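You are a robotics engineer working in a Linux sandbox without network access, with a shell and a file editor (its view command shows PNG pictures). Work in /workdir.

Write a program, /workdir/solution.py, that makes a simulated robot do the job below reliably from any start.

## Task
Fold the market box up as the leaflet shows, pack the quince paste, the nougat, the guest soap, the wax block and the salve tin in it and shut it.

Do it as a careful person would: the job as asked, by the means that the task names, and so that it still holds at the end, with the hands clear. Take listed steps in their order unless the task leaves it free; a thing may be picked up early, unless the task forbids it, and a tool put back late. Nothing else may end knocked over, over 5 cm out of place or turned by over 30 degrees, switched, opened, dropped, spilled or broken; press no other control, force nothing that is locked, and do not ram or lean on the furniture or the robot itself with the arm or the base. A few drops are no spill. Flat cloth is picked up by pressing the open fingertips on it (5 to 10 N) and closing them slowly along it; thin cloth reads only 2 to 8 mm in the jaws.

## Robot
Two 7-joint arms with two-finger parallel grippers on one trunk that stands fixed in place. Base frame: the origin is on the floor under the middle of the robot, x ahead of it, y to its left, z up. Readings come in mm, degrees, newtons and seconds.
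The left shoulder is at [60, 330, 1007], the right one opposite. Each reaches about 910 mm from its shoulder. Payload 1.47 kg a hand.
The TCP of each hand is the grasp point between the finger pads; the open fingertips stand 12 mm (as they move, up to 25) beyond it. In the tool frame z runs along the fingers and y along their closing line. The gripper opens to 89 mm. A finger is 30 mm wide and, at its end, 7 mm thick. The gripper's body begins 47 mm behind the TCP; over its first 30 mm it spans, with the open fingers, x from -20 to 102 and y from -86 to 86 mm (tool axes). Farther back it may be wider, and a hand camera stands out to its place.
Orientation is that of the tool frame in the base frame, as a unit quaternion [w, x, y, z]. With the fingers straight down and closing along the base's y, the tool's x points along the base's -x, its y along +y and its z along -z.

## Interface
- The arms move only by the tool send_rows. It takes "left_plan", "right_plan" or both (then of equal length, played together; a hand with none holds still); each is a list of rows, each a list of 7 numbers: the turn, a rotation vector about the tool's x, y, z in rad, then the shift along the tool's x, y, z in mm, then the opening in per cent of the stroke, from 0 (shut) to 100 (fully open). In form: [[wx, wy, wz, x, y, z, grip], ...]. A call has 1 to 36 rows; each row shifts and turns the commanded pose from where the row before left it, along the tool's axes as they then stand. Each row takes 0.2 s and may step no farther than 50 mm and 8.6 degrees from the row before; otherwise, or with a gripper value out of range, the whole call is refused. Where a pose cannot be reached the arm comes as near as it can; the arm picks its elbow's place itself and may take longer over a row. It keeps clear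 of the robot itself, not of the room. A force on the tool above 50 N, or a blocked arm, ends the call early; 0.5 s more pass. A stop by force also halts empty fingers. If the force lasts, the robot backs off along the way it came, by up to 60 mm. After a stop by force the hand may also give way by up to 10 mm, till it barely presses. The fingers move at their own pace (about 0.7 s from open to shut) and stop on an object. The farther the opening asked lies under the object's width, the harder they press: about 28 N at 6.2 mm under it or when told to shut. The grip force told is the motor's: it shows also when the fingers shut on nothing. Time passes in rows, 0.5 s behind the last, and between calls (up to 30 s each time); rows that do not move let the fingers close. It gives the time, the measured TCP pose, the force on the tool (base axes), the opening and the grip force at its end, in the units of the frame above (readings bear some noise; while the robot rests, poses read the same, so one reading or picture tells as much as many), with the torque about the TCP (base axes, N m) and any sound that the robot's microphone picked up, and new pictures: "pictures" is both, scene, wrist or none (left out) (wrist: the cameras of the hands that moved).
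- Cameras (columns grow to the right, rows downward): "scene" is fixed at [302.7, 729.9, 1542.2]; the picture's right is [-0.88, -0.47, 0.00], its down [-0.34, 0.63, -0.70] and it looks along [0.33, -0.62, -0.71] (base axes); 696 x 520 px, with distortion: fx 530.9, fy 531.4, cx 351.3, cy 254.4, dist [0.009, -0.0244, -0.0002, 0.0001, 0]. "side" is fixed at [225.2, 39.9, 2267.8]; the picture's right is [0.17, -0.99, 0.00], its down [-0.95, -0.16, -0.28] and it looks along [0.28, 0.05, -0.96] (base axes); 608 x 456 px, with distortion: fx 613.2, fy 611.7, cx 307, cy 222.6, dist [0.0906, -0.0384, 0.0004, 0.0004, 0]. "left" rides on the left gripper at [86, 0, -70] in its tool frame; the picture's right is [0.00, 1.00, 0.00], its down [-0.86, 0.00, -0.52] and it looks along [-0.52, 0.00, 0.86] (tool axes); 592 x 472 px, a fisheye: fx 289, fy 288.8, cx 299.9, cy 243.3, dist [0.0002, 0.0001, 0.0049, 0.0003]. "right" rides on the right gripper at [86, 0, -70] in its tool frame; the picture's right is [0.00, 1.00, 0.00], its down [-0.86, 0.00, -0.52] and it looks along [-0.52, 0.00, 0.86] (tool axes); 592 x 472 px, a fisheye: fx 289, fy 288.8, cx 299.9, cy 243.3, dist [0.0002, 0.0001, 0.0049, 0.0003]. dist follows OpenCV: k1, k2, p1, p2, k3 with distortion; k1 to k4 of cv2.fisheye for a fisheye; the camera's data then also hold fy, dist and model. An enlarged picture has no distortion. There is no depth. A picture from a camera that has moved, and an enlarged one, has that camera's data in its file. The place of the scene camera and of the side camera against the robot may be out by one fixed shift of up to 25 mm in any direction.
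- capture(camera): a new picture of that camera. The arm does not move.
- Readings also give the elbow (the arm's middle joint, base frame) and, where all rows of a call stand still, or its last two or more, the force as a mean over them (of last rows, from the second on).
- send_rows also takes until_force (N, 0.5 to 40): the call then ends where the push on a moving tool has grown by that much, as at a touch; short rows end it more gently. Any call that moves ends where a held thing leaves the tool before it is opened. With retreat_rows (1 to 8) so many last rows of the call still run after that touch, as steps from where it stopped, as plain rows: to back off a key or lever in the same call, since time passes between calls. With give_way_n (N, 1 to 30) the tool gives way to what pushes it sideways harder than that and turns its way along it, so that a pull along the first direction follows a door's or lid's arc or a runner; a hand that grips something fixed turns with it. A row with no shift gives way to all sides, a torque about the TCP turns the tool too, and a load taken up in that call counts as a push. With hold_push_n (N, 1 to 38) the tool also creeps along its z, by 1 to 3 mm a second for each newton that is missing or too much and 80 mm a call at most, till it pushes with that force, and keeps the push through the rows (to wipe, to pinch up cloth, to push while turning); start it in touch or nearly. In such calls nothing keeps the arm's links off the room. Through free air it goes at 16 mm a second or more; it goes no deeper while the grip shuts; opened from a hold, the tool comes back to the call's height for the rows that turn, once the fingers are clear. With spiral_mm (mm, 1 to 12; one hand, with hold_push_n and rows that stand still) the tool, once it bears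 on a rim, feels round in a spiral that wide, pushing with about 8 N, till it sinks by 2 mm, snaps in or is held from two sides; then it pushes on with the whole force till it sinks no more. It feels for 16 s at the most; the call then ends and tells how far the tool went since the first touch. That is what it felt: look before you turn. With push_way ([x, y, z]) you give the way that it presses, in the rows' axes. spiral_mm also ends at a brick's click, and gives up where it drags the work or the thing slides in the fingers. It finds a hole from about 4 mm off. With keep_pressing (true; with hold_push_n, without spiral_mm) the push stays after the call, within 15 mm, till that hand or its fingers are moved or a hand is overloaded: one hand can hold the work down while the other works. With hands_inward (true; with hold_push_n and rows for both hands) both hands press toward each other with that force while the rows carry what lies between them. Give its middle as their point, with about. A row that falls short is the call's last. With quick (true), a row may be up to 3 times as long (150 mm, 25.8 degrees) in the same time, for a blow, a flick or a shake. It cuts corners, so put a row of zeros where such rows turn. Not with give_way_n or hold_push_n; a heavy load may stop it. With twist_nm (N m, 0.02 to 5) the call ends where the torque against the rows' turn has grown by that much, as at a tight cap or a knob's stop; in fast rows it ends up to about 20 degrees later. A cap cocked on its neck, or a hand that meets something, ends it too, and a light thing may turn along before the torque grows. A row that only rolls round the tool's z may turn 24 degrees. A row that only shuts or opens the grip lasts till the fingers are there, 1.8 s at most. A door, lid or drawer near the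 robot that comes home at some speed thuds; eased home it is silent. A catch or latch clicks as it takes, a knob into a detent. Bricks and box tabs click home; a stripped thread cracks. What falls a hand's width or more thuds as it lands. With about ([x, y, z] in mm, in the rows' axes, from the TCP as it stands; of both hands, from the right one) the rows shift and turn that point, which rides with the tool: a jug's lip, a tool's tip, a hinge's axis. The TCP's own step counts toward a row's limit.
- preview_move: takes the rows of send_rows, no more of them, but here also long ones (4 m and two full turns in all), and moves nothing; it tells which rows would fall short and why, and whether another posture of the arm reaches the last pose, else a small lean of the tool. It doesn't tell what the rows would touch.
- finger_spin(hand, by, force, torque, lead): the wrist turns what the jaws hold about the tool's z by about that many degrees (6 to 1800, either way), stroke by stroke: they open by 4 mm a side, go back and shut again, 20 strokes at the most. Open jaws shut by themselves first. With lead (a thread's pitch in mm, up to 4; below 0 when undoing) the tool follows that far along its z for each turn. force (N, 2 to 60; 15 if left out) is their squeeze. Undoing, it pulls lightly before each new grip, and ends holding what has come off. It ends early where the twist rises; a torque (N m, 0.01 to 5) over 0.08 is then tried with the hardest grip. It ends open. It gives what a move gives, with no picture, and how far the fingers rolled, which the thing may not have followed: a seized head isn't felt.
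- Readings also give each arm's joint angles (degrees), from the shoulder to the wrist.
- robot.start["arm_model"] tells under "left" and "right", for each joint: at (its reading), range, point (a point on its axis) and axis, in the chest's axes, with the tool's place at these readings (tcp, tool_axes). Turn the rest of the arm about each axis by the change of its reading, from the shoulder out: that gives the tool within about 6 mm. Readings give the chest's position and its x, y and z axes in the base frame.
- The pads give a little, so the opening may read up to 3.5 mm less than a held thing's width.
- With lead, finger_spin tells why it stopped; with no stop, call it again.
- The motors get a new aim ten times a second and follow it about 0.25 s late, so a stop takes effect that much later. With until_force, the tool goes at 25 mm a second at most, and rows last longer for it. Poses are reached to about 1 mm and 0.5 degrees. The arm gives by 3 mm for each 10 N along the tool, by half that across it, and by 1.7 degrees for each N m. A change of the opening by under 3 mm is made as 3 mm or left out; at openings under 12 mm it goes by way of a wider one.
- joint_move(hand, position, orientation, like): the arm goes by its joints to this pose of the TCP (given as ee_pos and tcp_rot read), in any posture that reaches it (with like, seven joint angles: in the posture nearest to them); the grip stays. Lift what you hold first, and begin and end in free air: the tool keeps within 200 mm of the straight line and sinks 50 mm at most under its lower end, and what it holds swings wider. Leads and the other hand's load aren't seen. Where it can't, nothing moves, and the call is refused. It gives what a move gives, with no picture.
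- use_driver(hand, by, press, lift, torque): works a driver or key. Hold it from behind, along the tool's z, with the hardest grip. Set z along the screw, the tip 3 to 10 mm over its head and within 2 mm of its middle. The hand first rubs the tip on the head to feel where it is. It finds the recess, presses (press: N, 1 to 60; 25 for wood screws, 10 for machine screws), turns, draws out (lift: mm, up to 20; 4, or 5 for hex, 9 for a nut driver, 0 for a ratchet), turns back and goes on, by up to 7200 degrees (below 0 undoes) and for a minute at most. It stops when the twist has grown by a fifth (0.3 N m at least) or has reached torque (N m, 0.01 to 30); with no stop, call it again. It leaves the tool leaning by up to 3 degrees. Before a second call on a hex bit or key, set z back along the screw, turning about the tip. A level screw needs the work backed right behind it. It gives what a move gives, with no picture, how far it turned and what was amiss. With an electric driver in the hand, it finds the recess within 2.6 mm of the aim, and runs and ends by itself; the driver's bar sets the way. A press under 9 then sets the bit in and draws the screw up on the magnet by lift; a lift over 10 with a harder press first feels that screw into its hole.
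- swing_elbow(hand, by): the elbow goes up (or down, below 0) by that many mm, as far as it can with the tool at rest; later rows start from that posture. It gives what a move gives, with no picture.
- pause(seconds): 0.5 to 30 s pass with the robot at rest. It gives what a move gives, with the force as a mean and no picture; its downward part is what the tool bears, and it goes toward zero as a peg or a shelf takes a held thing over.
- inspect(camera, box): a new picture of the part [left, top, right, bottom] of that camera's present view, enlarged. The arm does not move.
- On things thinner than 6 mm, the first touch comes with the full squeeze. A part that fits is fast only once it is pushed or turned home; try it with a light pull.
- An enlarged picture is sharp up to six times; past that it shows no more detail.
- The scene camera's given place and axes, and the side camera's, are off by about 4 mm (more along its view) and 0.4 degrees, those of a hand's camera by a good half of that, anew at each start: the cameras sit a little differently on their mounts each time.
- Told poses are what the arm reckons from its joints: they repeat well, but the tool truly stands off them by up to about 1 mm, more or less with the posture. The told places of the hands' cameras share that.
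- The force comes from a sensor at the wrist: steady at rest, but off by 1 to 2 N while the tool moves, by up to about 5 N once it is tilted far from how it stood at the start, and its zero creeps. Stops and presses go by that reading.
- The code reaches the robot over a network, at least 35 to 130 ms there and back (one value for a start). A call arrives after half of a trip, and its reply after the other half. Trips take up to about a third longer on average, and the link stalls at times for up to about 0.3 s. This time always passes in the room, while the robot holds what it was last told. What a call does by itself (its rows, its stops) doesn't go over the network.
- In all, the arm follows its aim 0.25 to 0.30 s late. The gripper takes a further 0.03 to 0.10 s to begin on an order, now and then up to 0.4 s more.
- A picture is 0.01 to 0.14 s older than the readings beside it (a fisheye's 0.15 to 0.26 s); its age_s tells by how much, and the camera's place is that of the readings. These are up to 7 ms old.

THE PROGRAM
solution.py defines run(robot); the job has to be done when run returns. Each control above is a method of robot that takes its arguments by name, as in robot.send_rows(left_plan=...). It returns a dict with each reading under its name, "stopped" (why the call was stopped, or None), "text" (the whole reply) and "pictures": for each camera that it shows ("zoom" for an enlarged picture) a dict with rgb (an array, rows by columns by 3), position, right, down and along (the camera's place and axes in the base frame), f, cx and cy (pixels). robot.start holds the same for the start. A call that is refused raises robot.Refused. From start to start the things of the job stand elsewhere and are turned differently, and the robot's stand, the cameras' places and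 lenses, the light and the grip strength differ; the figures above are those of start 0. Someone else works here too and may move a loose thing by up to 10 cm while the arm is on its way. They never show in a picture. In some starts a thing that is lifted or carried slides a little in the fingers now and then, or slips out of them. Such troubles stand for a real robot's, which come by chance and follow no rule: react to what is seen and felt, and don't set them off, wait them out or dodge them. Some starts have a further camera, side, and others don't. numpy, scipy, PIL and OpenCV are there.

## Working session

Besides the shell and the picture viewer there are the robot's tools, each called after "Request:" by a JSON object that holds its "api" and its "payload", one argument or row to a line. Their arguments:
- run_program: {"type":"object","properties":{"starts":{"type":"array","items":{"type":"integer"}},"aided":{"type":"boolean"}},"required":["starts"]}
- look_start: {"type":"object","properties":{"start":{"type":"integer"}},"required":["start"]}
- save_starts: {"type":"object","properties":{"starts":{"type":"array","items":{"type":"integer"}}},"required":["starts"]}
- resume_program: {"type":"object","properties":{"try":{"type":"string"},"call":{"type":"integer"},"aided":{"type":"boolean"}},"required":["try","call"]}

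Start 0 reads:
t: 0.0
left_ee_pos: [438.0, 151.8, 1032.8]
left_tcp_rot: [0.001, -0.001, 1.0, -0.001]
left_force: [0.0, 0.0, 0.0]
left_ft_torque: [0.0, 0.0, 0.0]
left_finger_gap: 88.8
left_gripper_force: 0.1
left_joint angles: [39.9, -12.2, -13.3, 118.7, -2.9, 73.1, -152.2]
left_elbow: [59.0, 347.1, 1303.9]
right_ee_pos: [449.6, -669.5, 1021.6]
right_tcp_rot: [0.001, 0.001, 1.0, -0.001]
right_force: [0.0, 0.0, 0.0]
right_ft_torque: [0.0, 0.0, 0.0]
right_finger_gap: 88.8
right_gripper_force: 0.1
right_joint angles: [-26.9, 7.7, -15.2, 99.0, 2.1, 73.5, 137.5]
right_elbow: [133.1, -382.9, 1290.9]
chest position: [-0.2, 0.0, 1007.0]
chest axes: [[1.0, -0.0002, 0.0], [0.0002, 1.0, 0.0], [0.0, 0.0, 1.0]]
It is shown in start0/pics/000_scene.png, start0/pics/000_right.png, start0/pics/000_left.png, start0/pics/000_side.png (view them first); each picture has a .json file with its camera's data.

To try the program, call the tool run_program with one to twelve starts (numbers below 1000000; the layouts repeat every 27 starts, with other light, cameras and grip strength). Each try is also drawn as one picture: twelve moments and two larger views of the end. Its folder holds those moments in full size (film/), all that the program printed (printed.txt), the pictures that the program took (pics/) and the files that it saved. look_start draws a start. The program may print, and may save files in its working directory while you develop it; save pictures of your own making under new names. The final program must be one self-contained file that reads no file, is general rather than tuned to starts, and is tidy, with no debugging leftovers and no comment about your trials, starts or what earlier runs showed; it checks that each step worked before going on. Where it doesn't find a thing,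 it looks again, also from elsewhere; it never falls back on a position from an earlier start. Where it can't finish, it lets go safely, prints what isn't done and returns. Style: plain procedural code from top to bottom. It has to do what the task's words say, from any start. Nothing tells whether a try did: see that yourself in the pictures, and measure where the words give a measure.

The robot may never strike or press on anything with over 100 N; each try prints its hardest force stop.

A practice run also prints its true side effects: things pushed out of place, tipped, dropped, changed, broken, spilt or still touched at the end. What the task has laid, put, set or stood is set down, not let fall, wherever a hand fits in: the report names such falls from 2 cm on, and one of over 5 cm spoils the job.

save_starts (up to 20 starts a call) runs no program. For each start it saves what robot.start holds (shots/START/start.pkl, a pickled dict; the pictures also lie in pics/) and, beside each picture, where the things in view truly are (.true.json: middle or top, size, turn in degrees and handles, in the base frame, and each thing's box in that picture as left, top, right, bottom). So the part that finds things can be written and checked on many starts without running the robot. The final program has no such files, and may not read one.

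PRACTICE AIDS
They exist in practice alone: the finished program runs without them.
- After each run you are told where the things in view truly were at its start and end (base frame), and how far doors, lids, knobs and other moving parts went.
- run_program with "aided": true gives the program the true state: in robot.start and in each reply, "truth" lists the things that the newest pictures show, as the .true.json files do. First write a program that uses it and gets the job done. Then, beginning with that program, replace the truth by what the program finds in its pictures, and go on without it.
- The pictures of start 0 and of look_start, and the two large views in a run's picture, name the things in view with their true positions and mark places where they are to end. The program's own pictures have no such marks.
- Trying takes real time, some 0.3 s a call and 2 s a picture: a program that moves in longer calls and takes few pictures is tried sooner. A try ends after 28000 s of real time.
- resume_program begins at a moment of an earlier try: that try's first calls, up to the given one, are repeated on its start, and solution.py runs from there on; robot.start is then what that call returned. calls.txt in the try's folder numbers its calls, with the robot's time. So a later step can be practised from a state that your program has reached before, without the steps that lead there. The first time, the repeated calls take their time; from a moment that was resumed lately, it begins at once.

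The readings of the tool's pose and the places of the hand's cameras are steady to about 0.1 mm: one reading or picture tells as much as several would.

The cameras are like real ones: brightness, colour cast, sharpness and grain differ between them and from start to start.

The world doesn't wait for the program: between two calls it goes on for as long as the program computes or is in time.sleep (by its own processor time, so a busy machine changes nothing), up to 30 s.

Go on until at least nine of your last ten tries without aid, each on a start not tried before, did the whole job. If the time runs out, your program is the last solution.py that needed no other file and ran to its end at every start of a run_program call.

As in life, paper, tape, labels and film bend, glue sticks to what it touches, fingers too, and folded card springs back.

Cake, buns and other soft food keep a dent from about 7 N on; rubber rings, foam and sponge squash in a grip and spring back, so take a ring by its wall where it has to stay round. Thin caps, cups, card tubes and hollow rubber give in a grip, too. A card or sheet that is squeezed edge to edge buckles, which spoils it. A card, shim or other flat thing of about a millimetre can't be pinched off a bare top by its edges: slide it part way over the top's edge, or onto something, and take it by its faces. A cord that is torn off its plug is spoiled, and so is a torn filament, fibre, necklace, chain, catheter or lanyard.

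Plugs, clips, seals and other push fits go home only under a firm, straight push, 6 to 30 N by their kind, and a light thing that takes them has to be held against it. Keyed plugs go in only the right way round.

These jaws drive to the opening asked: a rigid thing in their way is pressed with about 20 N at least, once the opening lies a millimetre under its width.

```bash
cd /workdir; ls -laR . | head -50; cat start0/pics/*.json; nproc; free -g; python3 -V; pip list 2>/dev/null
```

```text
.:
total 16
drwxr-xr-x  4 agent agent 4096 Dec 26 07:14 .
drwxr-xr-x 22 root  root  4096 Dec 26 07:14 ..
drwxr-xr-x  2 agent agent 4096 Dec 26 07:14 pics
drwxr-xr-x  3 agent agent 4096 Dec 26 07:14 start0

./pics:
total 8
drwxr-xr-x 2 agent agent 4096 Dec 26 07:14 .
drwxr-xr-x 4 agent agent 4096 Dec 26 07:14 ..

./start0:
total 12
drwxr-xr-x 3 agent agent 4096 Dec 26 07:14 .
drwxr-xr-x 4 agent agent 4096 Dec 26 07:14 ..
drwxr-xr-x 2 agent agent 4096 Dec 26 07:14 pics

./start0/pics:
total 1672
drwxr-xr-x 2 agent agent   4096 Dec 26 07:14 .
drwxr-xr-x 3 agent agent   4096 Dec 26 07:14 ..
-rw-r--r-- 1 agent agent    269 Jan  1  1970 000_left.json
-rw-r--r-- 1 agent agent 381237 Jan  1  1970 000_left.png
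-rw-r--r-- 1 agent agent    268 Jan  1  1970 000_right.json
-rw-r--r-- 1 agent agent 410793 Jan  1  1970 000_right.png
-rw-r--r-- 1 agent agent    273 Jan  1  1970 000_scene.json
-rw-r--r-- 1 agent agent 498116 Jan  1  1970 000_scene.png
-rw-r--r-- 1 agent agent    273 Jan  1  1970 000_side.json
-rw-r--r-- 1 agent agent 388732 Jan  1  1970 000_side.png
{"position": [352.1, 151.2, 1103.4], "right": [-0.0015, 1.0, -0.0014], "down": [0.8553, 0.002, 0.5183], "along": [0.5183, -0.0005, -0.8553], "f": 289.0, "cx": 299.9, "cy": 243.3, "fy": 288.8, "dist": [0.0002, 0.0001, 0.0049, 0.0003], "model": "fisheye", "age_s": 0.187}{"position": [363.5, -669.9, 1092.5], "right": [0.001, 1.0, -0.0015], "down": [0.855, -0.0001, 0.5186], "along": [0.5186, -0.0018, -0.855], "f": 289.0, "cx": 299.9, "cy": 243.3, "fy": 288.8, "dist": [0.0002, 0.0001, 0.0049, 0.0003], "model": "fisheye", "age_s": 0.195}{"position": [302.7, 729.9, 1542.2], "right": [-0.8808, -0.4734, 0.0], "down": [-0.337, 0.627, -0.7023], "along": [0.3325, -0.6186, -0.7119], "f": 530.9, "cx": 351.3, "cy": 254.4, "fy": 531.4, "dist": [0.009, -0.0244, -0.0002, 0.0001, 0], "model": "radial", "age_s": 0.096}{"position": [225.2, 39.9, 2267.8], "right": [0.1701, -0.9854, 0.0], "down": [-0.9452, -0.1631, -0.2829], "along": [0.2788, 0.0481, -0.9591], "f": 613.2, "cx": 307.0, "cy": 222.6, "fy": 611.7, "dist": [0.0906, -0.0384, 0.0004, 0.0004, 0], "model": "radial", "age_s": 0.049}2
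               total        used        free      shared  buff/cache   available
Mem:               3           0           3           0           0           3
Swap:              0           0           0
Python 3.13.15
```

View /workdir/start0/pics/000_scene.png

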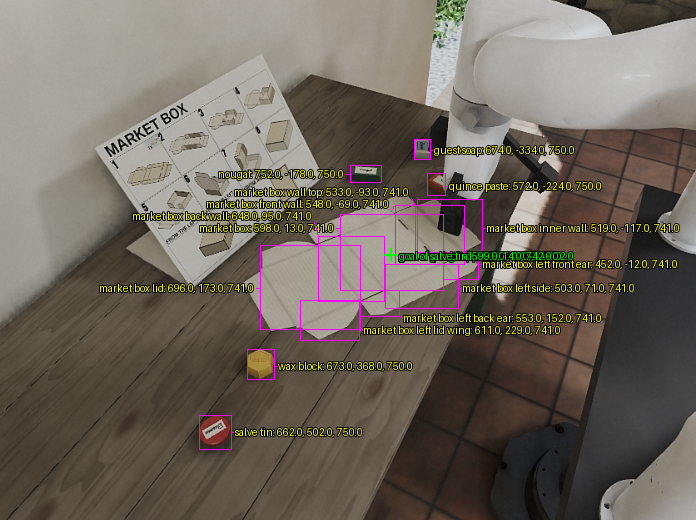

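View /workdir/start0/pics/000_right.png

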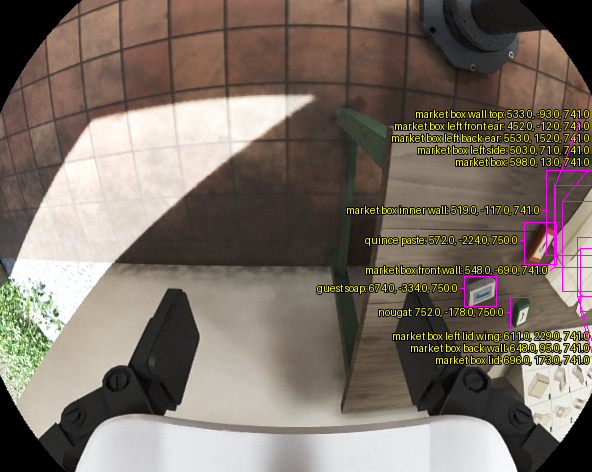

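View /workdir/start0/pics/000_left.png

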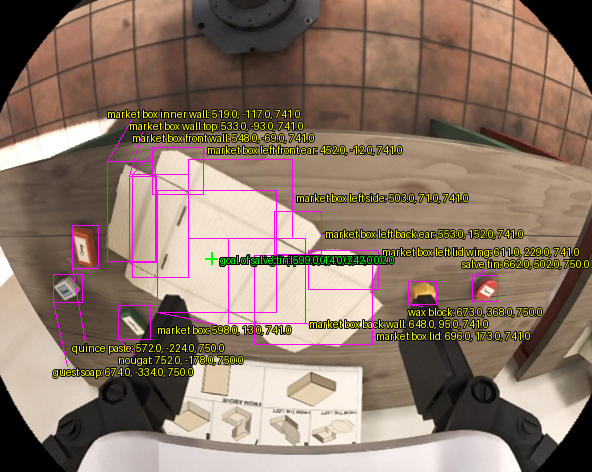

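View /workdir/start0/pics/000_side.png

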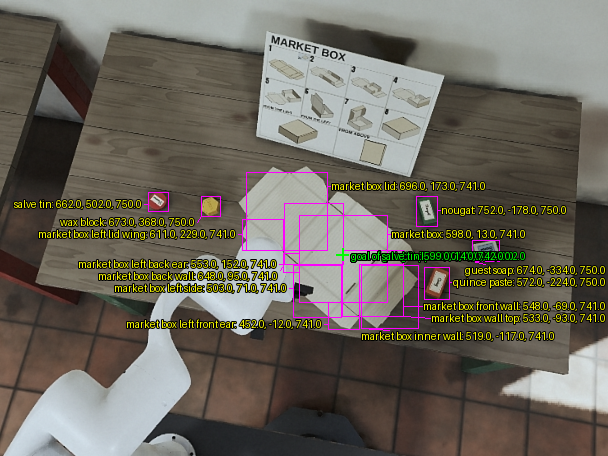

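Request:
{"api": "save_starts", "payload": {
  "starts": [0,1,2,3,4,5,6,7,8,9,10,11,12,13,14,15,16,17,18,19]
}}

```text
shots/0: start.pkl, pics/000_scene.true.json, pics/000_right.true.json, pics/000_left.true.json, pics/000_side.true.json
shots/1: start.pkl, pics/000_scene.true.json, pics/000_right.true.json, pics/000_left.true.json, pics/000_side.true.json
shots/2: start.pkl, pics/000_scene.true.json, pics/000_right.true.json, pics/000_left.true.json, pics/000_side.true.json
shots/3: start.pkl, pics/000_scene.true.json, pics/000_right.true.json, pics/000_left.true.json, pics/000_side.true.json
shots/4: start.pkl, pics/000_scene.true.json, pics/000_right.true.json, pics/000_left.true.json, pics/000_side.true.json
shots/5: start.pkl, pics/000_scene.true.json, pics/000_right.true.json, pics/000_left.true.json, pics/000_side.true.json
shots/6: start.pkl, pics/000_scene.true.json, pics/000_right.true.json, pics/000_left.true.json, pics/000_side.true.json
shots/7: start.pkl, pics/000_scene.true.json, pics/000_right.true.json, pics/000_left.true.json, pics/000_side.true.json
shots/8: start.pkl, pics/000_scene.true.json, pics/000_right.true.json, pics/000_left.true.json, pics/000_side.true.json
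shots/9: start.pkl, pics/000_scene.true.json, pics/000_right.true.json, pics/000_left.true.json, pics/000_side.true.json
shots/10: start.pkl, pics/000_scene.true.json, pics/000_right.true.json, pics/000_left.true.json, pics/000_side.true.json
shots/11: start.pkl, pics/000_scene.true.json, pics/000_right.true.json, pics/000_left.true.json, pics/000_side.true.json
shots/12: start.pkl, pics/000_scene.true.json, pics/000_right.true.json, pics/000_left.true.json, pics/000_side.true.json
shots/13: start.pkl, pics/000_scene.true.json, pics/000_right.true.json, pics/000_left.true.json, pics/000_side.true.json
shots/14: start.pkl, pics/000_scene.true.json, pics/000_right.true.json, pics/000_left.true.json, pics/000_side.true.json
shots/15: start.pkl, pics/000_scene.true.json, pics/000_right.true.json, pics/000_left.true.json, pics/000_side.true.json
shots/16: start.pkl, pics/000_scene.true.json, pics/000_right.true.json, pics/000_left.true.json, pics/000_side.true.json
shots/17: start.pkl, pics/000_scene.true.json, pics/000_right.true.json, pics/000_left.true.json, pics/000_side.true.json
shots/18: start.pkl, pics/000_scene.true.json, pics/000_right.true.json, pics/000_left.true.json, pics/000_side.true.json
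shots/19: start.pkl, pics/000_scene.true.json, pics/000_right.true.json, pics/000_left.true.json, pics/000_side.true.json
```

```bash
cd /workdir; ls -R shots | head -60; python3 -c "
import numpy, scipy, PIL, cv2
print(numpy.__version__, scipy.__version__, PIL.__version__, cv2.__version__)"; python3 -c "import matplotlib; print(matplotlib.__version__)"; python3 -c "import mujoco"; which gcc g++ cc
```

```text
shots:
0
1
10
11
12
13
14
15
16
17
18
19
2
3
4
5
6
7
8
9

shots/0:
pics
start.pkl

shots/0/pics:
000_left.json
000_left.png
000_left.true.json
000_right.json
000_right.png
000_right.true.json
000_scene.json
000_scene.png
000_scene.true.json
000_side.json
000_side.png
000_side.true.json

shots/1:
pics
start.pkl

shots/1/pics:
000_left.json
000_left.png
000_left.true.json
000_right.json
000_right.png
000_right.true.json
000_scene.json
000_scene.png
000_scene.true.json
000_side.json
000_side.png
000_side.true.json

shots/10:
pics
2.3.5 1.16.1 12.3.0 4.12.0Traceback (most recent call last):
  File "<string>", line 1, in <module>
    import matplotlib; print(matplotlib.__version__)
    ^^^^^^^^^^^^^^^^^
ModuleNotFoundError: No module named 'matplotlib'
which: no gcc in (/usr/local/sbin:/usr/local/bin:/usr/sbin:/usr/bin:/sbin:/bin)
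which: no g++ in (/usr/local/sbin:/usr/local/bin:/usr/sbin:/usr/bin:/sbin:/bin)
which: no cc in (/usr/local/sbin:/usr/local/bin:/usr/sbin:/usr/bin:/sbin:/bin)
```

Request:
{"api": "save_starts", "payload": {
  "starts": [20,21,22,23,24,25,26,27,28,29,30,31,32,33,34,35,36,37,38,39]
}}

```text
shots/20: start.pkl, pics/000_scene.true.json, pics/000_right.true.json, pics/000_left.true.json, pics/000_side.true.json
shots/21: start.pkl, pics/000_scene.true.json, pics/000_right.true.json, pics/000_left.true.json, pics/000_side.true.json
shots/22: start.pkl, pics/000_scene.true.json, pics/000_right.true.json, pics/000_left.true.json, pics/000_side.true.json
shots/23: start.pkl, pics/000_scene.true.json, pics/000_right.true.json, pics/000_left.true.json, pics/000_side.true.json
shots/24: start.pkl, pics/000_scene.true.json, pics/000_right.true.json, pics/000_left.true.json, pics/000_side.true.json
shots/25: start.pkl, pics/000_scene.true.json, pics/000_right.true.json, pics/000_left.true.json, pics/000_side.true.json
shots/26: start.pkl, pics/000_scene.true.json, pics/000_right.true.json, pics/000_left.true.json, pics/000_side.true.json
shots/27: start.pkl, pics/000_scene.true.json, pics/000_right.true.json, pics/000_left.true.json, pics/000_side.true.json
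shots/28: start.pkl, pics/000_scene.true.json, pics/000_right.true.json, pics/000_left.true.json, pics/000_side.true.json
shots/29: start.pkl, pics/000_scene.true.json, pics/000_right.true.json, pics/000_left.true.json, pics/000_side.true.json
shots/30: start.pkl, pics/000_scene.true.json, pics/000_right.true.json, pics/000_left.true.json, pics/000_side.true.json
shots/31: start.pkl, pics/000_scene.true.json, pics/000_right.true.json, pics/000_left.true.json, pics/000_side.true.json
shots/32: start.pkl, pics/000_scene.true.json, pics/000_right.true.json, pics/000_left.true.json, pics/000_side.true.json
shots/33: start.pkl, pics/000_scene.true.json, pics/000_right.true.json, pics/000_left.true.json, pics/000_side.true.json
shots/34: start.pkl, pics/000_scene.true.json, pics/000_right.true.json, pics/000_left.true.json, pics/000_side.true.json
shots/35: start.pkl, pics/000_scene.true.json, pics/000_right.true.json, pics/000_left.true.json, pics/000_side.true.json
shots/36: start.pkl, pics/000_scene.true.json, pics/000_right.true.json, pics/000_left.true.json, pics/000_side.true.json
shots/37: start.pkl, pics/000_scene.true.json, pics/000_right.true.json, pics/000_left.true.json, pics/000_side.true.json
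shots/38: start.pkl, pics/000_scene.true.json, pics/000_right.true.json, pics/000_left.true.json, pics/000_side.true.json
shots/39: start.pkl, pics/000_scene.true.json, pics/000_right.true.json, pics/000_left.true.json, pics/000_side.true.json
```

```bash
cd /workdir; cat shots/0/pics/000_scene.true.json; echo; python3 -c "
import pickle
s=pickle.load(open('shots/0/start.pkl','rb'))
for k,v in s.items():
    if k=='pictures':
        for c,p in v.items(): print(c,{a:(b if a!='rgb' else b.shape) for a,b in p.items()})
    else: print(k,':',v)
"
```

```text
{"time_s": 0.0, "things": [{"name": "market box", "centre": [598.0, 13.0, 741.0], "size": [172.0, 141.0, 2.0], "yaw": -31.0, "tilt": 0, "foot_top_z": [740.0, 742.0], "box": [340, 214, 443, 290]}, {"name": "quince paste", "centre": [572.0, -224.0, 750.0], "size": [70.0, 36.0, 20.0], "yaw": 167.0, "tilt": 0, "foot_top_z": [740.0, 760.0], "box": [427, 173, 445, 195]}, {"name": "market box inside", "top": [599.0, 14.0, 742.0], "size": [146.0, 106.0], "yaw": -31.0}, {"name": "nougat", "centre": [752.0, -178.0, 750.0], "size": [70.0, 34.0, 20.0], "yaw": -158.0, "tilt": 0, "foot_top_z": [740.0, 760.0], "box": [350, 165, 381, 182]}, {"name": "guest soap", "centre": [674.0, -334.0, 750.0], "size": [56.0, 40.0, 20.0], "yaw": 112.0, "tilt": 0, "foot_top_z": [740.0, 760.0], "box": [414, 139, 430, 159]}, {"name": "wax block", "centre": [673.0, 368.0, 750.0], "size": [50.0, 43.0, 20.0], "yaw": 31.0, "tilt": 0, "foot_top_z": [740.0, 760.0], "box": [247, 349, 274, 379]}, {"name": "salve tin", "centre": [662.0, 502.0, 750.0], "size": [46.0, 46.0, 20.0], "yaw": 63.0, "tilt": 0, "foot_top_z": [740.0, 760.0], "box": [199, 415, 231, 449]}, {"name": "market box left side", "centre": [503.0, 71.0, 741.0], "moves": "turns", "axis": [0.52, 0.85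, 0.0], "pivot": [524.0, 58.0, 741.0], "now": -0.0, "shut_open": [90.0, 0.0], "box": [385, 264, 458, 308]}, {"name": "market box left back ear", "centre": [553.0, 152.0, 741.0], "handles": [[573.0, 165.0, 741.0]], "moves": "turns", "axis": [0.85, -0.52, 0.0], "pivot": [538.0, 129.0, 741.0], "now": 0.0, "shut_open": [90.0, 0.0], "box": [360, 290, 399, 316]}, {"name": "market box left front ear", "centre": [452.0, -12.0, 741.0], "handles": [[449.0, -36.0, 741.0]], "moves": "turns", "axis": [-0.85, 0.52, 0.0], "pivot": [467.0, 14.0, 741.0], "now": -0.0, "shut_open": [90.0, 0.0], "box": [443, 254, 478, 279]}, {"name": "market box left lid wing", "centre": [611.0, 229.0, 741.0], "handles": [[604.0, 247.0, 741.0]], "moves": "turns", "axis": [0.52, 0.85, 0.0], "pivot": [626.0, 216.0, 741.0], "now": 0.0, "shut_open": [90.0, 0.0], "box": [300, 300, 359, 340]}, {"name": "market box back wall", "centre": [648.0, 95.0, 741.0], "moves": "turns", "axis": [0.85, -0.52, 0.0], "pivot": [635.0, 73.0, 741.0], "now": -0.0, "shut_open": [90.0, 0.0], "box": [318, 236, 384, 301]}, {"name": "market box front wall", "centre": [548.0, -69.0, 741.0], "moves": "turns", "axis": [-0.85, 0.52, 0.0], "pivot": [561.0, -47.0, 741.0], "now": -0.0, "shut_open": [90.0, 0.0], "box": [395, 205, 464, 264]}, {"name": "market box lid", "centre": [696.0, 173.0, 741.0], "moves": "turns", "axis": [0.85, -0.52, 0.0], "pivot": [661.0, 116.0, 741.0], "now": 0.0, "shut_open": [90.0, 0.0], "box": [260, 245, 360, 329]}, {"name": "market box wall top", "centre": [533.0, -93.0, 741.0], "moves": "turns", "axis": [-0.85, 0.52, 0.0], "pivot": [535.0, -90.0, 741.0], "now": -0.0, "shut_open": [90.0, 0.0], "box": [415, 205, 464, 253]}, {"name": "market box inner wall", "centre": [519.0, -117.0, 741.0], "handles": [[510.0, -131.0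, 741.0]], "moves": "turns", "axis": [-0.85, 0.52, 0.0], "pivot": [532.0, -95.0, 741.0], "now": -0.0, "shut_open": [90.0, 0.0], "box": [417, 199, 482, 252]}]}
stopped : None
text : t: 0.0
left_ee_pos: [438.0, 151.8, 1032.8]
left_tcp_rot: [0.001, -0.001, 1.0, -0.001]
left_force: [0.0, 0.0, 0.0]
left_ft_torque: [0.0, 0.0, 0.0]
left_finger_gap: 88.8
left_gripper_force: 0.1
left_joint angles: [39.9, -12.2, -13.3, 118.7, -2.9, 73.1, -152.2]
left_elbow: [59.0, 347.1, 1303.9]
right_ee_pos: [449.6, -669.5, 1021.6]
right_tcp_rot: [0.001, 0.001, 1.0, -0.001]
right_force: [0.0, 0.0, 0.0]
right_ft_torque: [0.0, 0.0, 0.0]
right_finger_gap: 88.8
right_gripper_force: 0.1
right_joint angles: [-26.9, 7.7, -15.2, 99.0, 2.1, 73.5, 137.5]
right_elbow: [133.1, -382.9, 1290.9]
chest position: [-0.2, 0.0, 1007.0]
chest axes: [[1.0, -0.0002, 0.0], [0.0002, 1.0, 0.0], [0.0, 0.0, 1.0]]
t : 0.0
left_ee_pos : [438.0, 151.8, 1032.8]
left_tcp_rot : [0.001, -0.001, 1.0, -0.001]
left_force : [0.0, 0.0, 0.0]
left_ft_torque : [0.0, 0.0, 0.0]
left_finger_gap : 88.8
left_gripper_force : 0.1
left_joint angles : [39.9, -12.2, -13.3, 118.7, -2.9, 73.1, -152.2]
left_elbow : [59.0, 347.1, 1303.9]
right_ee_pos : [449.6, -669.5, 1021.6]
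right_tcp_rot : [0.001, 0.001, 1.0, -0.001]
right_force : [0.0, 0.0, 0.0]
right_ft_torque : [0.0, 0.0, 0.0]
right_finger_gap : 88.8
right_gripper_force : 0.1
right_joint angles : [-26.9, 7.7, -15.2, 99.0, 2.1, 73.5, 137.5]
right_elbow : [133.1, -382.9, 1290.9]
chest position : [-0.2, 0.0, 1007.0]
chest axes : [[1.0, -0.0002, 0.0], [0.0002, 1.0, 0.0], [0.0, 0.0, 1.0]]
scene {'position': array([ 302.7,  729.9, 1542.2]), 'right': array([-0.8808, -0.4734,  0.    ]), 'down': array([-0.337 ,  0.627 , -0.7023]), 'along': array([ 0.3325, -0.6186, -0.7119]), 'f': 530.9, 'cx': 351.3, 'cy': 254.4, 'fy': 531.4, 'dist': array([ 0.009 , -0.0244, -0.0002,  0.0001,  0.    ]), 'model': 'radial', 'age_s': 0.096, 'rgb': (520, 696, 3)}
right {'position': array([ 363.5, -669.9, 1092.5]), 'right': array([ 0.001 ,  1.    , -0.0015]), 'down': array([ 8.550e-01, -1.000e-04,  5.186e-01]), 'along': array([ 0.5186, -0.0018, -0.855 ]), 'f': 289.0, 'cx': 299.9, 'cy': 243.3, 'fy': 288.8, 'dist': array([0.0002, 0.0001, 0.0049, 0.0003]), 'model': 'fisheye', 'age_s': 0.195, 'rgb': (472, 592, 3)}
left {'position': array([ 352.1,  151.2, 1103.4]), 'right': array([-0.0015,  1.    , -0.0014]), 'down': array([0.8553, 0.002 , 0.5183]), 'along': array([ 5.183e-01, -5.000e-04, -8.553e-01]), 'f': 289.0, 'cx': 299.9, 'cy': 243.3, 'fy': 288.8, 'dist': array([0.0002, 0.0001, 0.0049, 0.0003]), 'model': 'fisheye', 'age_s': 0.187, 'rgb': (472, 592, 3)}
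side {'position': array([ 225.2,   39.9, 2267.8]), 'right': array([ 0.1701, -0.9854,  0.    ]), 'down': array([-0.9452, -0.1631, -0.2829]), 'along': array([ 0.2788,  0.0481, -0.9591]), 'f': 613.2, 'cx': 307.0, 'cy': 222.6, 'fy': 611.7, 'dist': array([ 0.0906, -0.0384,  0.0004,  0.0004,  0.    ]), 'model': 'radial', 'age_s': 0.049, 'rgb': (456, 608, 3)}
arm_model : {'left': {'at': [39.92, -12.19, -13.35, 118.69, -2.89, 73.11, -152.24], 'range': [[-175.0, 175.0], [-116.0, 118.0], [-175.0, 175.0], [-3.0, 181.0], [-175.0, 175.0], [-95.0, 178.0], [-175.0, 175.0]], 'point': [[60.0, 330.0, 0.0], [60.0, 330.0, 0.0], [12.6, 369.7, 286.4], [58.6, 346.9, 297.2], [370.6, 187.6, 272.3], [370.6, 187.6, 272.3], [438.0, 152.1, 175.4]], 'axis': [[0.0, 0.0, -1.0], [0.6417, 0.767, 0.0], [0.1619, -0.1354, -0.9775], [0.4513, 0.891, -0.0487], [-0.8476, 0.4451, 0.289], [0.4648, 0.8854, -0.0004], [-0.0012, 0.0011, 1.0]], 'slides': [False, False, False, False, False, False, False], 'tcp': [438.2, 152.0, 25.6], 'tool_axes': [[-1.0, -0.0012, -0.0012], [-0.0011, 1.0, -0.0011], [0.0012, -0.0011, -1.0]]}, 'right': {'at': [-26.9, 7.67, -15.22, 99.02, 2.1, 73.47, 137.51], 'range': [[-175.0, 175.0], [-116.0, 118.0], [-175.0, 175.0], [-3.0, 181.0], [-175.0, 175.0], [-95.0, 178.0], [-175.0, 175.0]], 'point': [[60.0, -330.0, 0.0], [60.0, -330.0, 0.0], [94.9, -347.7, 290.4], [133.4, -382.7, 283.6], [393.4, -617.7, 261.2], [393.4, -617.7, 261.2], [449.5, -669.2, 164.3]], 'axis': [[0.0, 0.0, 1.0], [0.4524, 0.8918, 0.0], [0.119, -0.0603, 0.9911], [0.6685, 0.7429, -0.035], [0.7064, -0.649, -0.2825], [0.6766, 0.7363, 0.0002], [0.0017, -0.0013, -1.0]], 'slides': [False, False, False, False, False, False, False], 'tcp': [449.7, -669.4, 14.5], 'tool_axes': [[-1.0, 0.0015, -0.0017], [0.0015, 1.0, -0.0013], [0.0017,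 -0.0013, -1.0]]}}
```

```bash
cd /workdir; mkdir -p tools view; cat > tools/list_starts.py <<'E'
import json,glob,pickle,numpy as np
for s in range(40):
    st=pickle.load(open(f'shots/{s}/start.pkl','rb'))
    T={}
    for f in glob.glob(f'shots/{s}/pics/*.true.json'):
        for t in json.load(open(f))['things']: T[t['name']]=t
    b=T['market box']
    lid=T.get('market box lid'); 
    d=np.array(lid['centre'])-np.array(b['centre'])
    print(s,list(st['pictures']),'box',b['centre'],b['size'],b['yaw'],'liddir %.0f %.0f'%(np.degrees(np.arctan2(d[1],d[0])),np.hypot(d[0],d[1])),'chest',st['chest position'],'L',st['left_ee_pos'],'R',st['right_ee_pos'])
    print('     ',[(n[:6],t['centre'][:2],t['size'],t['yaw']) for n,t in T.items() if not n.startswith('market')])
print(list(T))
E
python3 tools/list_starts.py
```

```text
0 ['scene', 'right', 'left', 'side'] box [598.0, 13.0, 741.0] [172.0, 141.0, 2.0] -31.0 liddir 59 188 chest [-0.2, 0.0, 1007.0] L [438.0, 151.8, 1032.8] R [449.6, -669.5, 1021.6]
      [('quince', [572.0, -224.0], [70.0, 36.0, 20.0], 167.0), ('nougat', [752.0, -178.0], [70.0, 34.0, 20.0], -158.0), ('guest ', [674.0, -334.0], [56.0, 40.0, 20.0], 112.0), ('wax bl', [673.0, 368.0], [50.0, 43.0, 20.0], 31.0), ('salve ', [662.0, 502.0], [46.0, 46.0, 20.0], 63.0)]
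1 ['scene', 'right', 'left', 'side'] box [585.0, 69.0, 741.0] [172.0, 141.0, 2.0] -15.0 liddir 75 188 chest [-0.2, -0.2, 1007.2] L [464.5, 329.9, 1034.9] R [445.1, -126.6, 998.9]
      [('quince', [573.0, -157.0], [70.0, 36.0, 20.0], -180.0), ('nougat', [709.0, -175.0], [70.0, 34.0, 20.0], -174.0), ('guest ', [467.0, -119.0], [56.0, 40.0, 20.0], -143.0), ('wax bl', [617.0, 461.0], [50.0, 43.0, 20.0], 120.0), ('salve ', [523.0, 412.0], [46.0, 46.0, 20.0], -89.0)]
2 ['scene', 'right', 'left', 'side'] box [583.0, 140.0, 741.0] [172.0, 141.0, 2.0] 143.0 liddir -127 187 chest [-0.1, 0.1, 1006.9] L [468.9, 311.7, 1044.0] R [439.4, -147.4, 1032.0]
      [('quince', [482.0, -309.0], [70.0, 36.0, 20.0], 31.0), ('nougat', [602.0, -261.0], [70.0, 34.0, 20.0], -73.0), ('guest ', [681.0, -291.0], [56.0, 40.0, 20.0], -156.0), ('wax bl', [498.0, 378.0], [50.0, 43.0, 20.0], -94.0), ('salve ', [556.0, 549.0], [46.0, 46.0, 20.0], -21.0)]
3 ['scene', 'right', 'left', 'side'] box [601.0, 20.0, 741.0] [172.0, 141.0, 2.0] 21.0 liddir 111 189 chest [0.0, -0.0, 1006.8] L [428.9, 173.5, 1031.3] R [448.4, -114.7, 1012.2]
      [('quince', [695.0, -334.0], [70.0, 36.0, 20.0], -152.0), ('nougat', [876.0, -128.0], [70.0, 34.0, 20.0], 141.0), ('guest ', [528.0, -212.0], [56.0, 40.0, 20.0], 110.0), ('wax bl', [602.0, 415.0], [50.0, 43.0, 20.0], 79.0), ('salve ', [563.0, 552.0], [46.0, 46.0, 20.0], -7.0)]
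4 ['scene', 'right', 'left', 'side'] box [500.0, 12.0, 741.0] [172.0, 141.0, 2.0] -22.0 liddir 68 188 chest [0.0, -0.1, 1007.1] L [418.2, 197.6, 1018.7] R [425.8, -180.5, 1024.1]
      [('quince', [724.0, -295.0], [70.0, 36.0, 20.0], 87.0), ('nougat', [466.0, -339.0], [70.0, 34.0, 20.0], 140.0), ('guest ', [578.0, -221.0], [56.0, 40.0, 20.0], 100.0), ('wax bl', [705.0, 308.0], [50.0, 43.0, 20.0], -176.0), ('salve ', [568.0, 497.0], [46.0, 46.0, 20.0], -128.0)]
5 ['scene', 'right', 'left', 'side'] box [501.0, -54.0, 741.0] [172.0, 141.0, 2.0] 16.0 liddir 106 187 chest [-0.0, 0.0, 1006.9] L [479.9, 155.6, 972.6] R [404.4, -223.5, 1081.2]
      [('quince', [456.0, -297.0], [70.0, 36.0, 20.0], -62.0), ('nougat', [710.0, -278.0], [70.0, 34.0, 20.0], 127.0), ('guest ', [573.0, -356.0], [56.0, 40.0, 20.0], 30.0), ('wax bl', [656.0, 241.0], [50.0, 43.0, 20.0], -156.0), ('salve ', [584.0, 390.0], [46.0, 46.0, 20.0], -83.0)]
6 ['scene', 'right', 'left', 'side'] box [656.0, 75.0, 741.0] [172.0, 141.0, 2.0] 27.0 liddir 117 187 chest [-0.2, 0.1, 1006.9] L [449.1, 232.4, 1062.6] R [373.5, -579.0, 1079.8]
      [('quince', [580.0, -202.0], [70.0, 36.0, 20.0], -120.0), ('nougat', [747.0, -216.0], [70.0, 34.0, 20.0], -113.0), ('guest ', [660.0, -256.0], [56.0, 40.0, 20.0], -81.0), ('wax bl', [583.0, 445.0], [50.0, 43.0, 20.0], -109.0), ('salve ', [841.0, 452.0], [46.0, 46.0, 20.0], -138.0)]
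7 ['scene', 'right', 'left', 'side'] box [547.0, -26.0, 741.0] [172.0, 141.0, 2.0] 3.0 liddir 93 188 chest [-0.2, -0.0, 1007.0] L [483.5, 226.7, 976.4] R [600.2, -283.8, 975.9]
      [('quince', [521.0, -247.0], [70.0, 36.0, 20.0], 78.0), ('nougat', [488.0, -377.0], [70.0, 34.0, 20.0], 101.0), ('guest ', [788.0, -285.0], [56.0, 40.0, 20.0], 64.0), ('wax bl', [562.0, 324.0], [50.0, 43.0, 20.0], 92.0), ('salve ', [573.0, 409.0], [46.0, 46.0, 20.0], -58.0)]
8 ['scene', 'right', 'left', 'side'] box [675.0, 152.0, 741.0] [172.0, 141.0, 2.0] 41.0 liddir 131 188 chest [-0.1, 0.1, 1007.1] L [393.2, 244.0, 1083.0] R [638.4, -182.6, 972.3]
      [('quince', [539.0, -154.0], [70.0, 36.0, 20.0], -1.0), ('nougat', [671.0, -293.0], [70.0, 34.0, 20.0], -161.0), ('guest ', [830.0, -161.0], [56.0, 40.0, 20.0], 70.0), ('wax bl', [555.0, 451.0], [50.0, 43.0, 20.0], -24.0), ('salve ', [670.0, 522.0], [46.0, 46.0, 20.0], 84.0)]
9 ['scene', 'right', 'left', 'side'] box [629.0, 61.0, 741.0] [172.0, 141.0, 2.0] 12.0 liddir 102 187 chest [-0.2, -0.0, 1007.0] L [406.8, 220.6, 1075.1] R [451.0, -666.6, 997.5]
      [('quince', [844.0, -217.0], [70.0, 36.0, 20.0], -97.0), ('nougat', [632.0, -215.0], [70.0, 34.0, 20.0], 166.0), ('guest ', [762.0, -254.0], [56.0, 40.0, 20.0], 81.0), ('wax bl', [677.0, 453.0], [50.0, 43.0, 20.0], 51.0), ('salve ', [782.0, 305.0], [46.0, 46.0, 20.0], 178.0)]
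10 ['scene', 'right', 'left', 'side'] box [639.0, -112.0, 741.0] [172.0, 141.0, 2.0] -3.0 liddir 86 187 chest [0.1, 0.2, 1006.9] L [440.2, 141.3, 1002.0] R [470.2, -349.4, 1051.5]
      [('quince', [496.0, -286.0], [70.0, 36.0, 20.0], -117.0), ('nougat', [603.0, -422.0], [70.0, 34.0, 20.0], 12.0), ('guest ', [598.0, -340.0], [56.0, 40.0, 20.0], -175.0), ('wax bl', [639.0, 272.0], [50.0, 43.0, 20.0], -41.0), ('salve ', [524.0, 319.0], [46.0, 46.0, 20.0], 171.0)]
11 ['scene', 'right', 'left', 'side'] box [490.0, -111.0, 741.0] [172.0, 141.0, 2.0] 12.0 liddir 102 188 chest [0.1, -0.1, 1007.1] L [635.1, 204.1, 976.5] R [369.1, -278.7, 1080.6]
      [('quince', [719.0, -424.0], [70.0, 36.0, 20.0], -180.0), ('nougat', [677.0, -297.0], [70.0, 34.0, 20.0], 27.0), ('guest ', [630.0, -427.0], [56.0, 40.0, 20.0], -119.0), ('wax bl', [499.0, 371.0], [50.0, 43.0, 20.0], -34.0), ('salve ', [502.0, 265.0], [46.0, 46.0, 20.0], -16.0), ('box le', [856.0, 14.0], [420.0, 193.0, 265.0], -90.0)]
12 ['scene', 'right', 'left', 'side'] box [653.0, 74.0, 741.0] [172.0, 141.0, 2.0] 31.0 liddir 121 187 chest [-0.1, 0.1, 1007.0] L [427.9, 176.0, 1001.2] R [444.8, -128.0, 1024.8]
      [('quince', [563.0, -210.0], [70.0, 36.0, 20.0], 101.0), ('nougat', [693.0, -190.0], [70.0, 34.0, 20.0], 17.0), ('guest ', [697.0, -341.0], [56.0, 40.0, 20.0], 135.0), ('wax bl', [899.0, 391.0], [50.0, 43.0, 20.0], 7.0), ('salve ', [586.0, 478.0], [46.0, 46.0, 20.0], 147.0)]Traceback (most recent call last):
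  File "/workdir/tools/list_starts.py", line 9, in <module>
    d=np.array(lid['centre'])-np.array(b['centre'])
               ~~~^^^^^^^^^^
TypeError: 'NoneType' object is not subscriptable
```

```bash
cd /workdir; python3 -c "
import cv2,numpy as np
for cam in ['scene','left']:
  ims=[cv2.resize(cv2.imread(f'shots/{s}/pics/000_{cam}.png'),(480,360),interpolation=cv2.INTER_AREA) for s in range(16)]
  cv2.imwrite(f'view/m_{cam}.png',np.vstack([np.hstack(ims[i*4:i*4+4]) for i in range(4)]))
"
```

```text
(no output)
```

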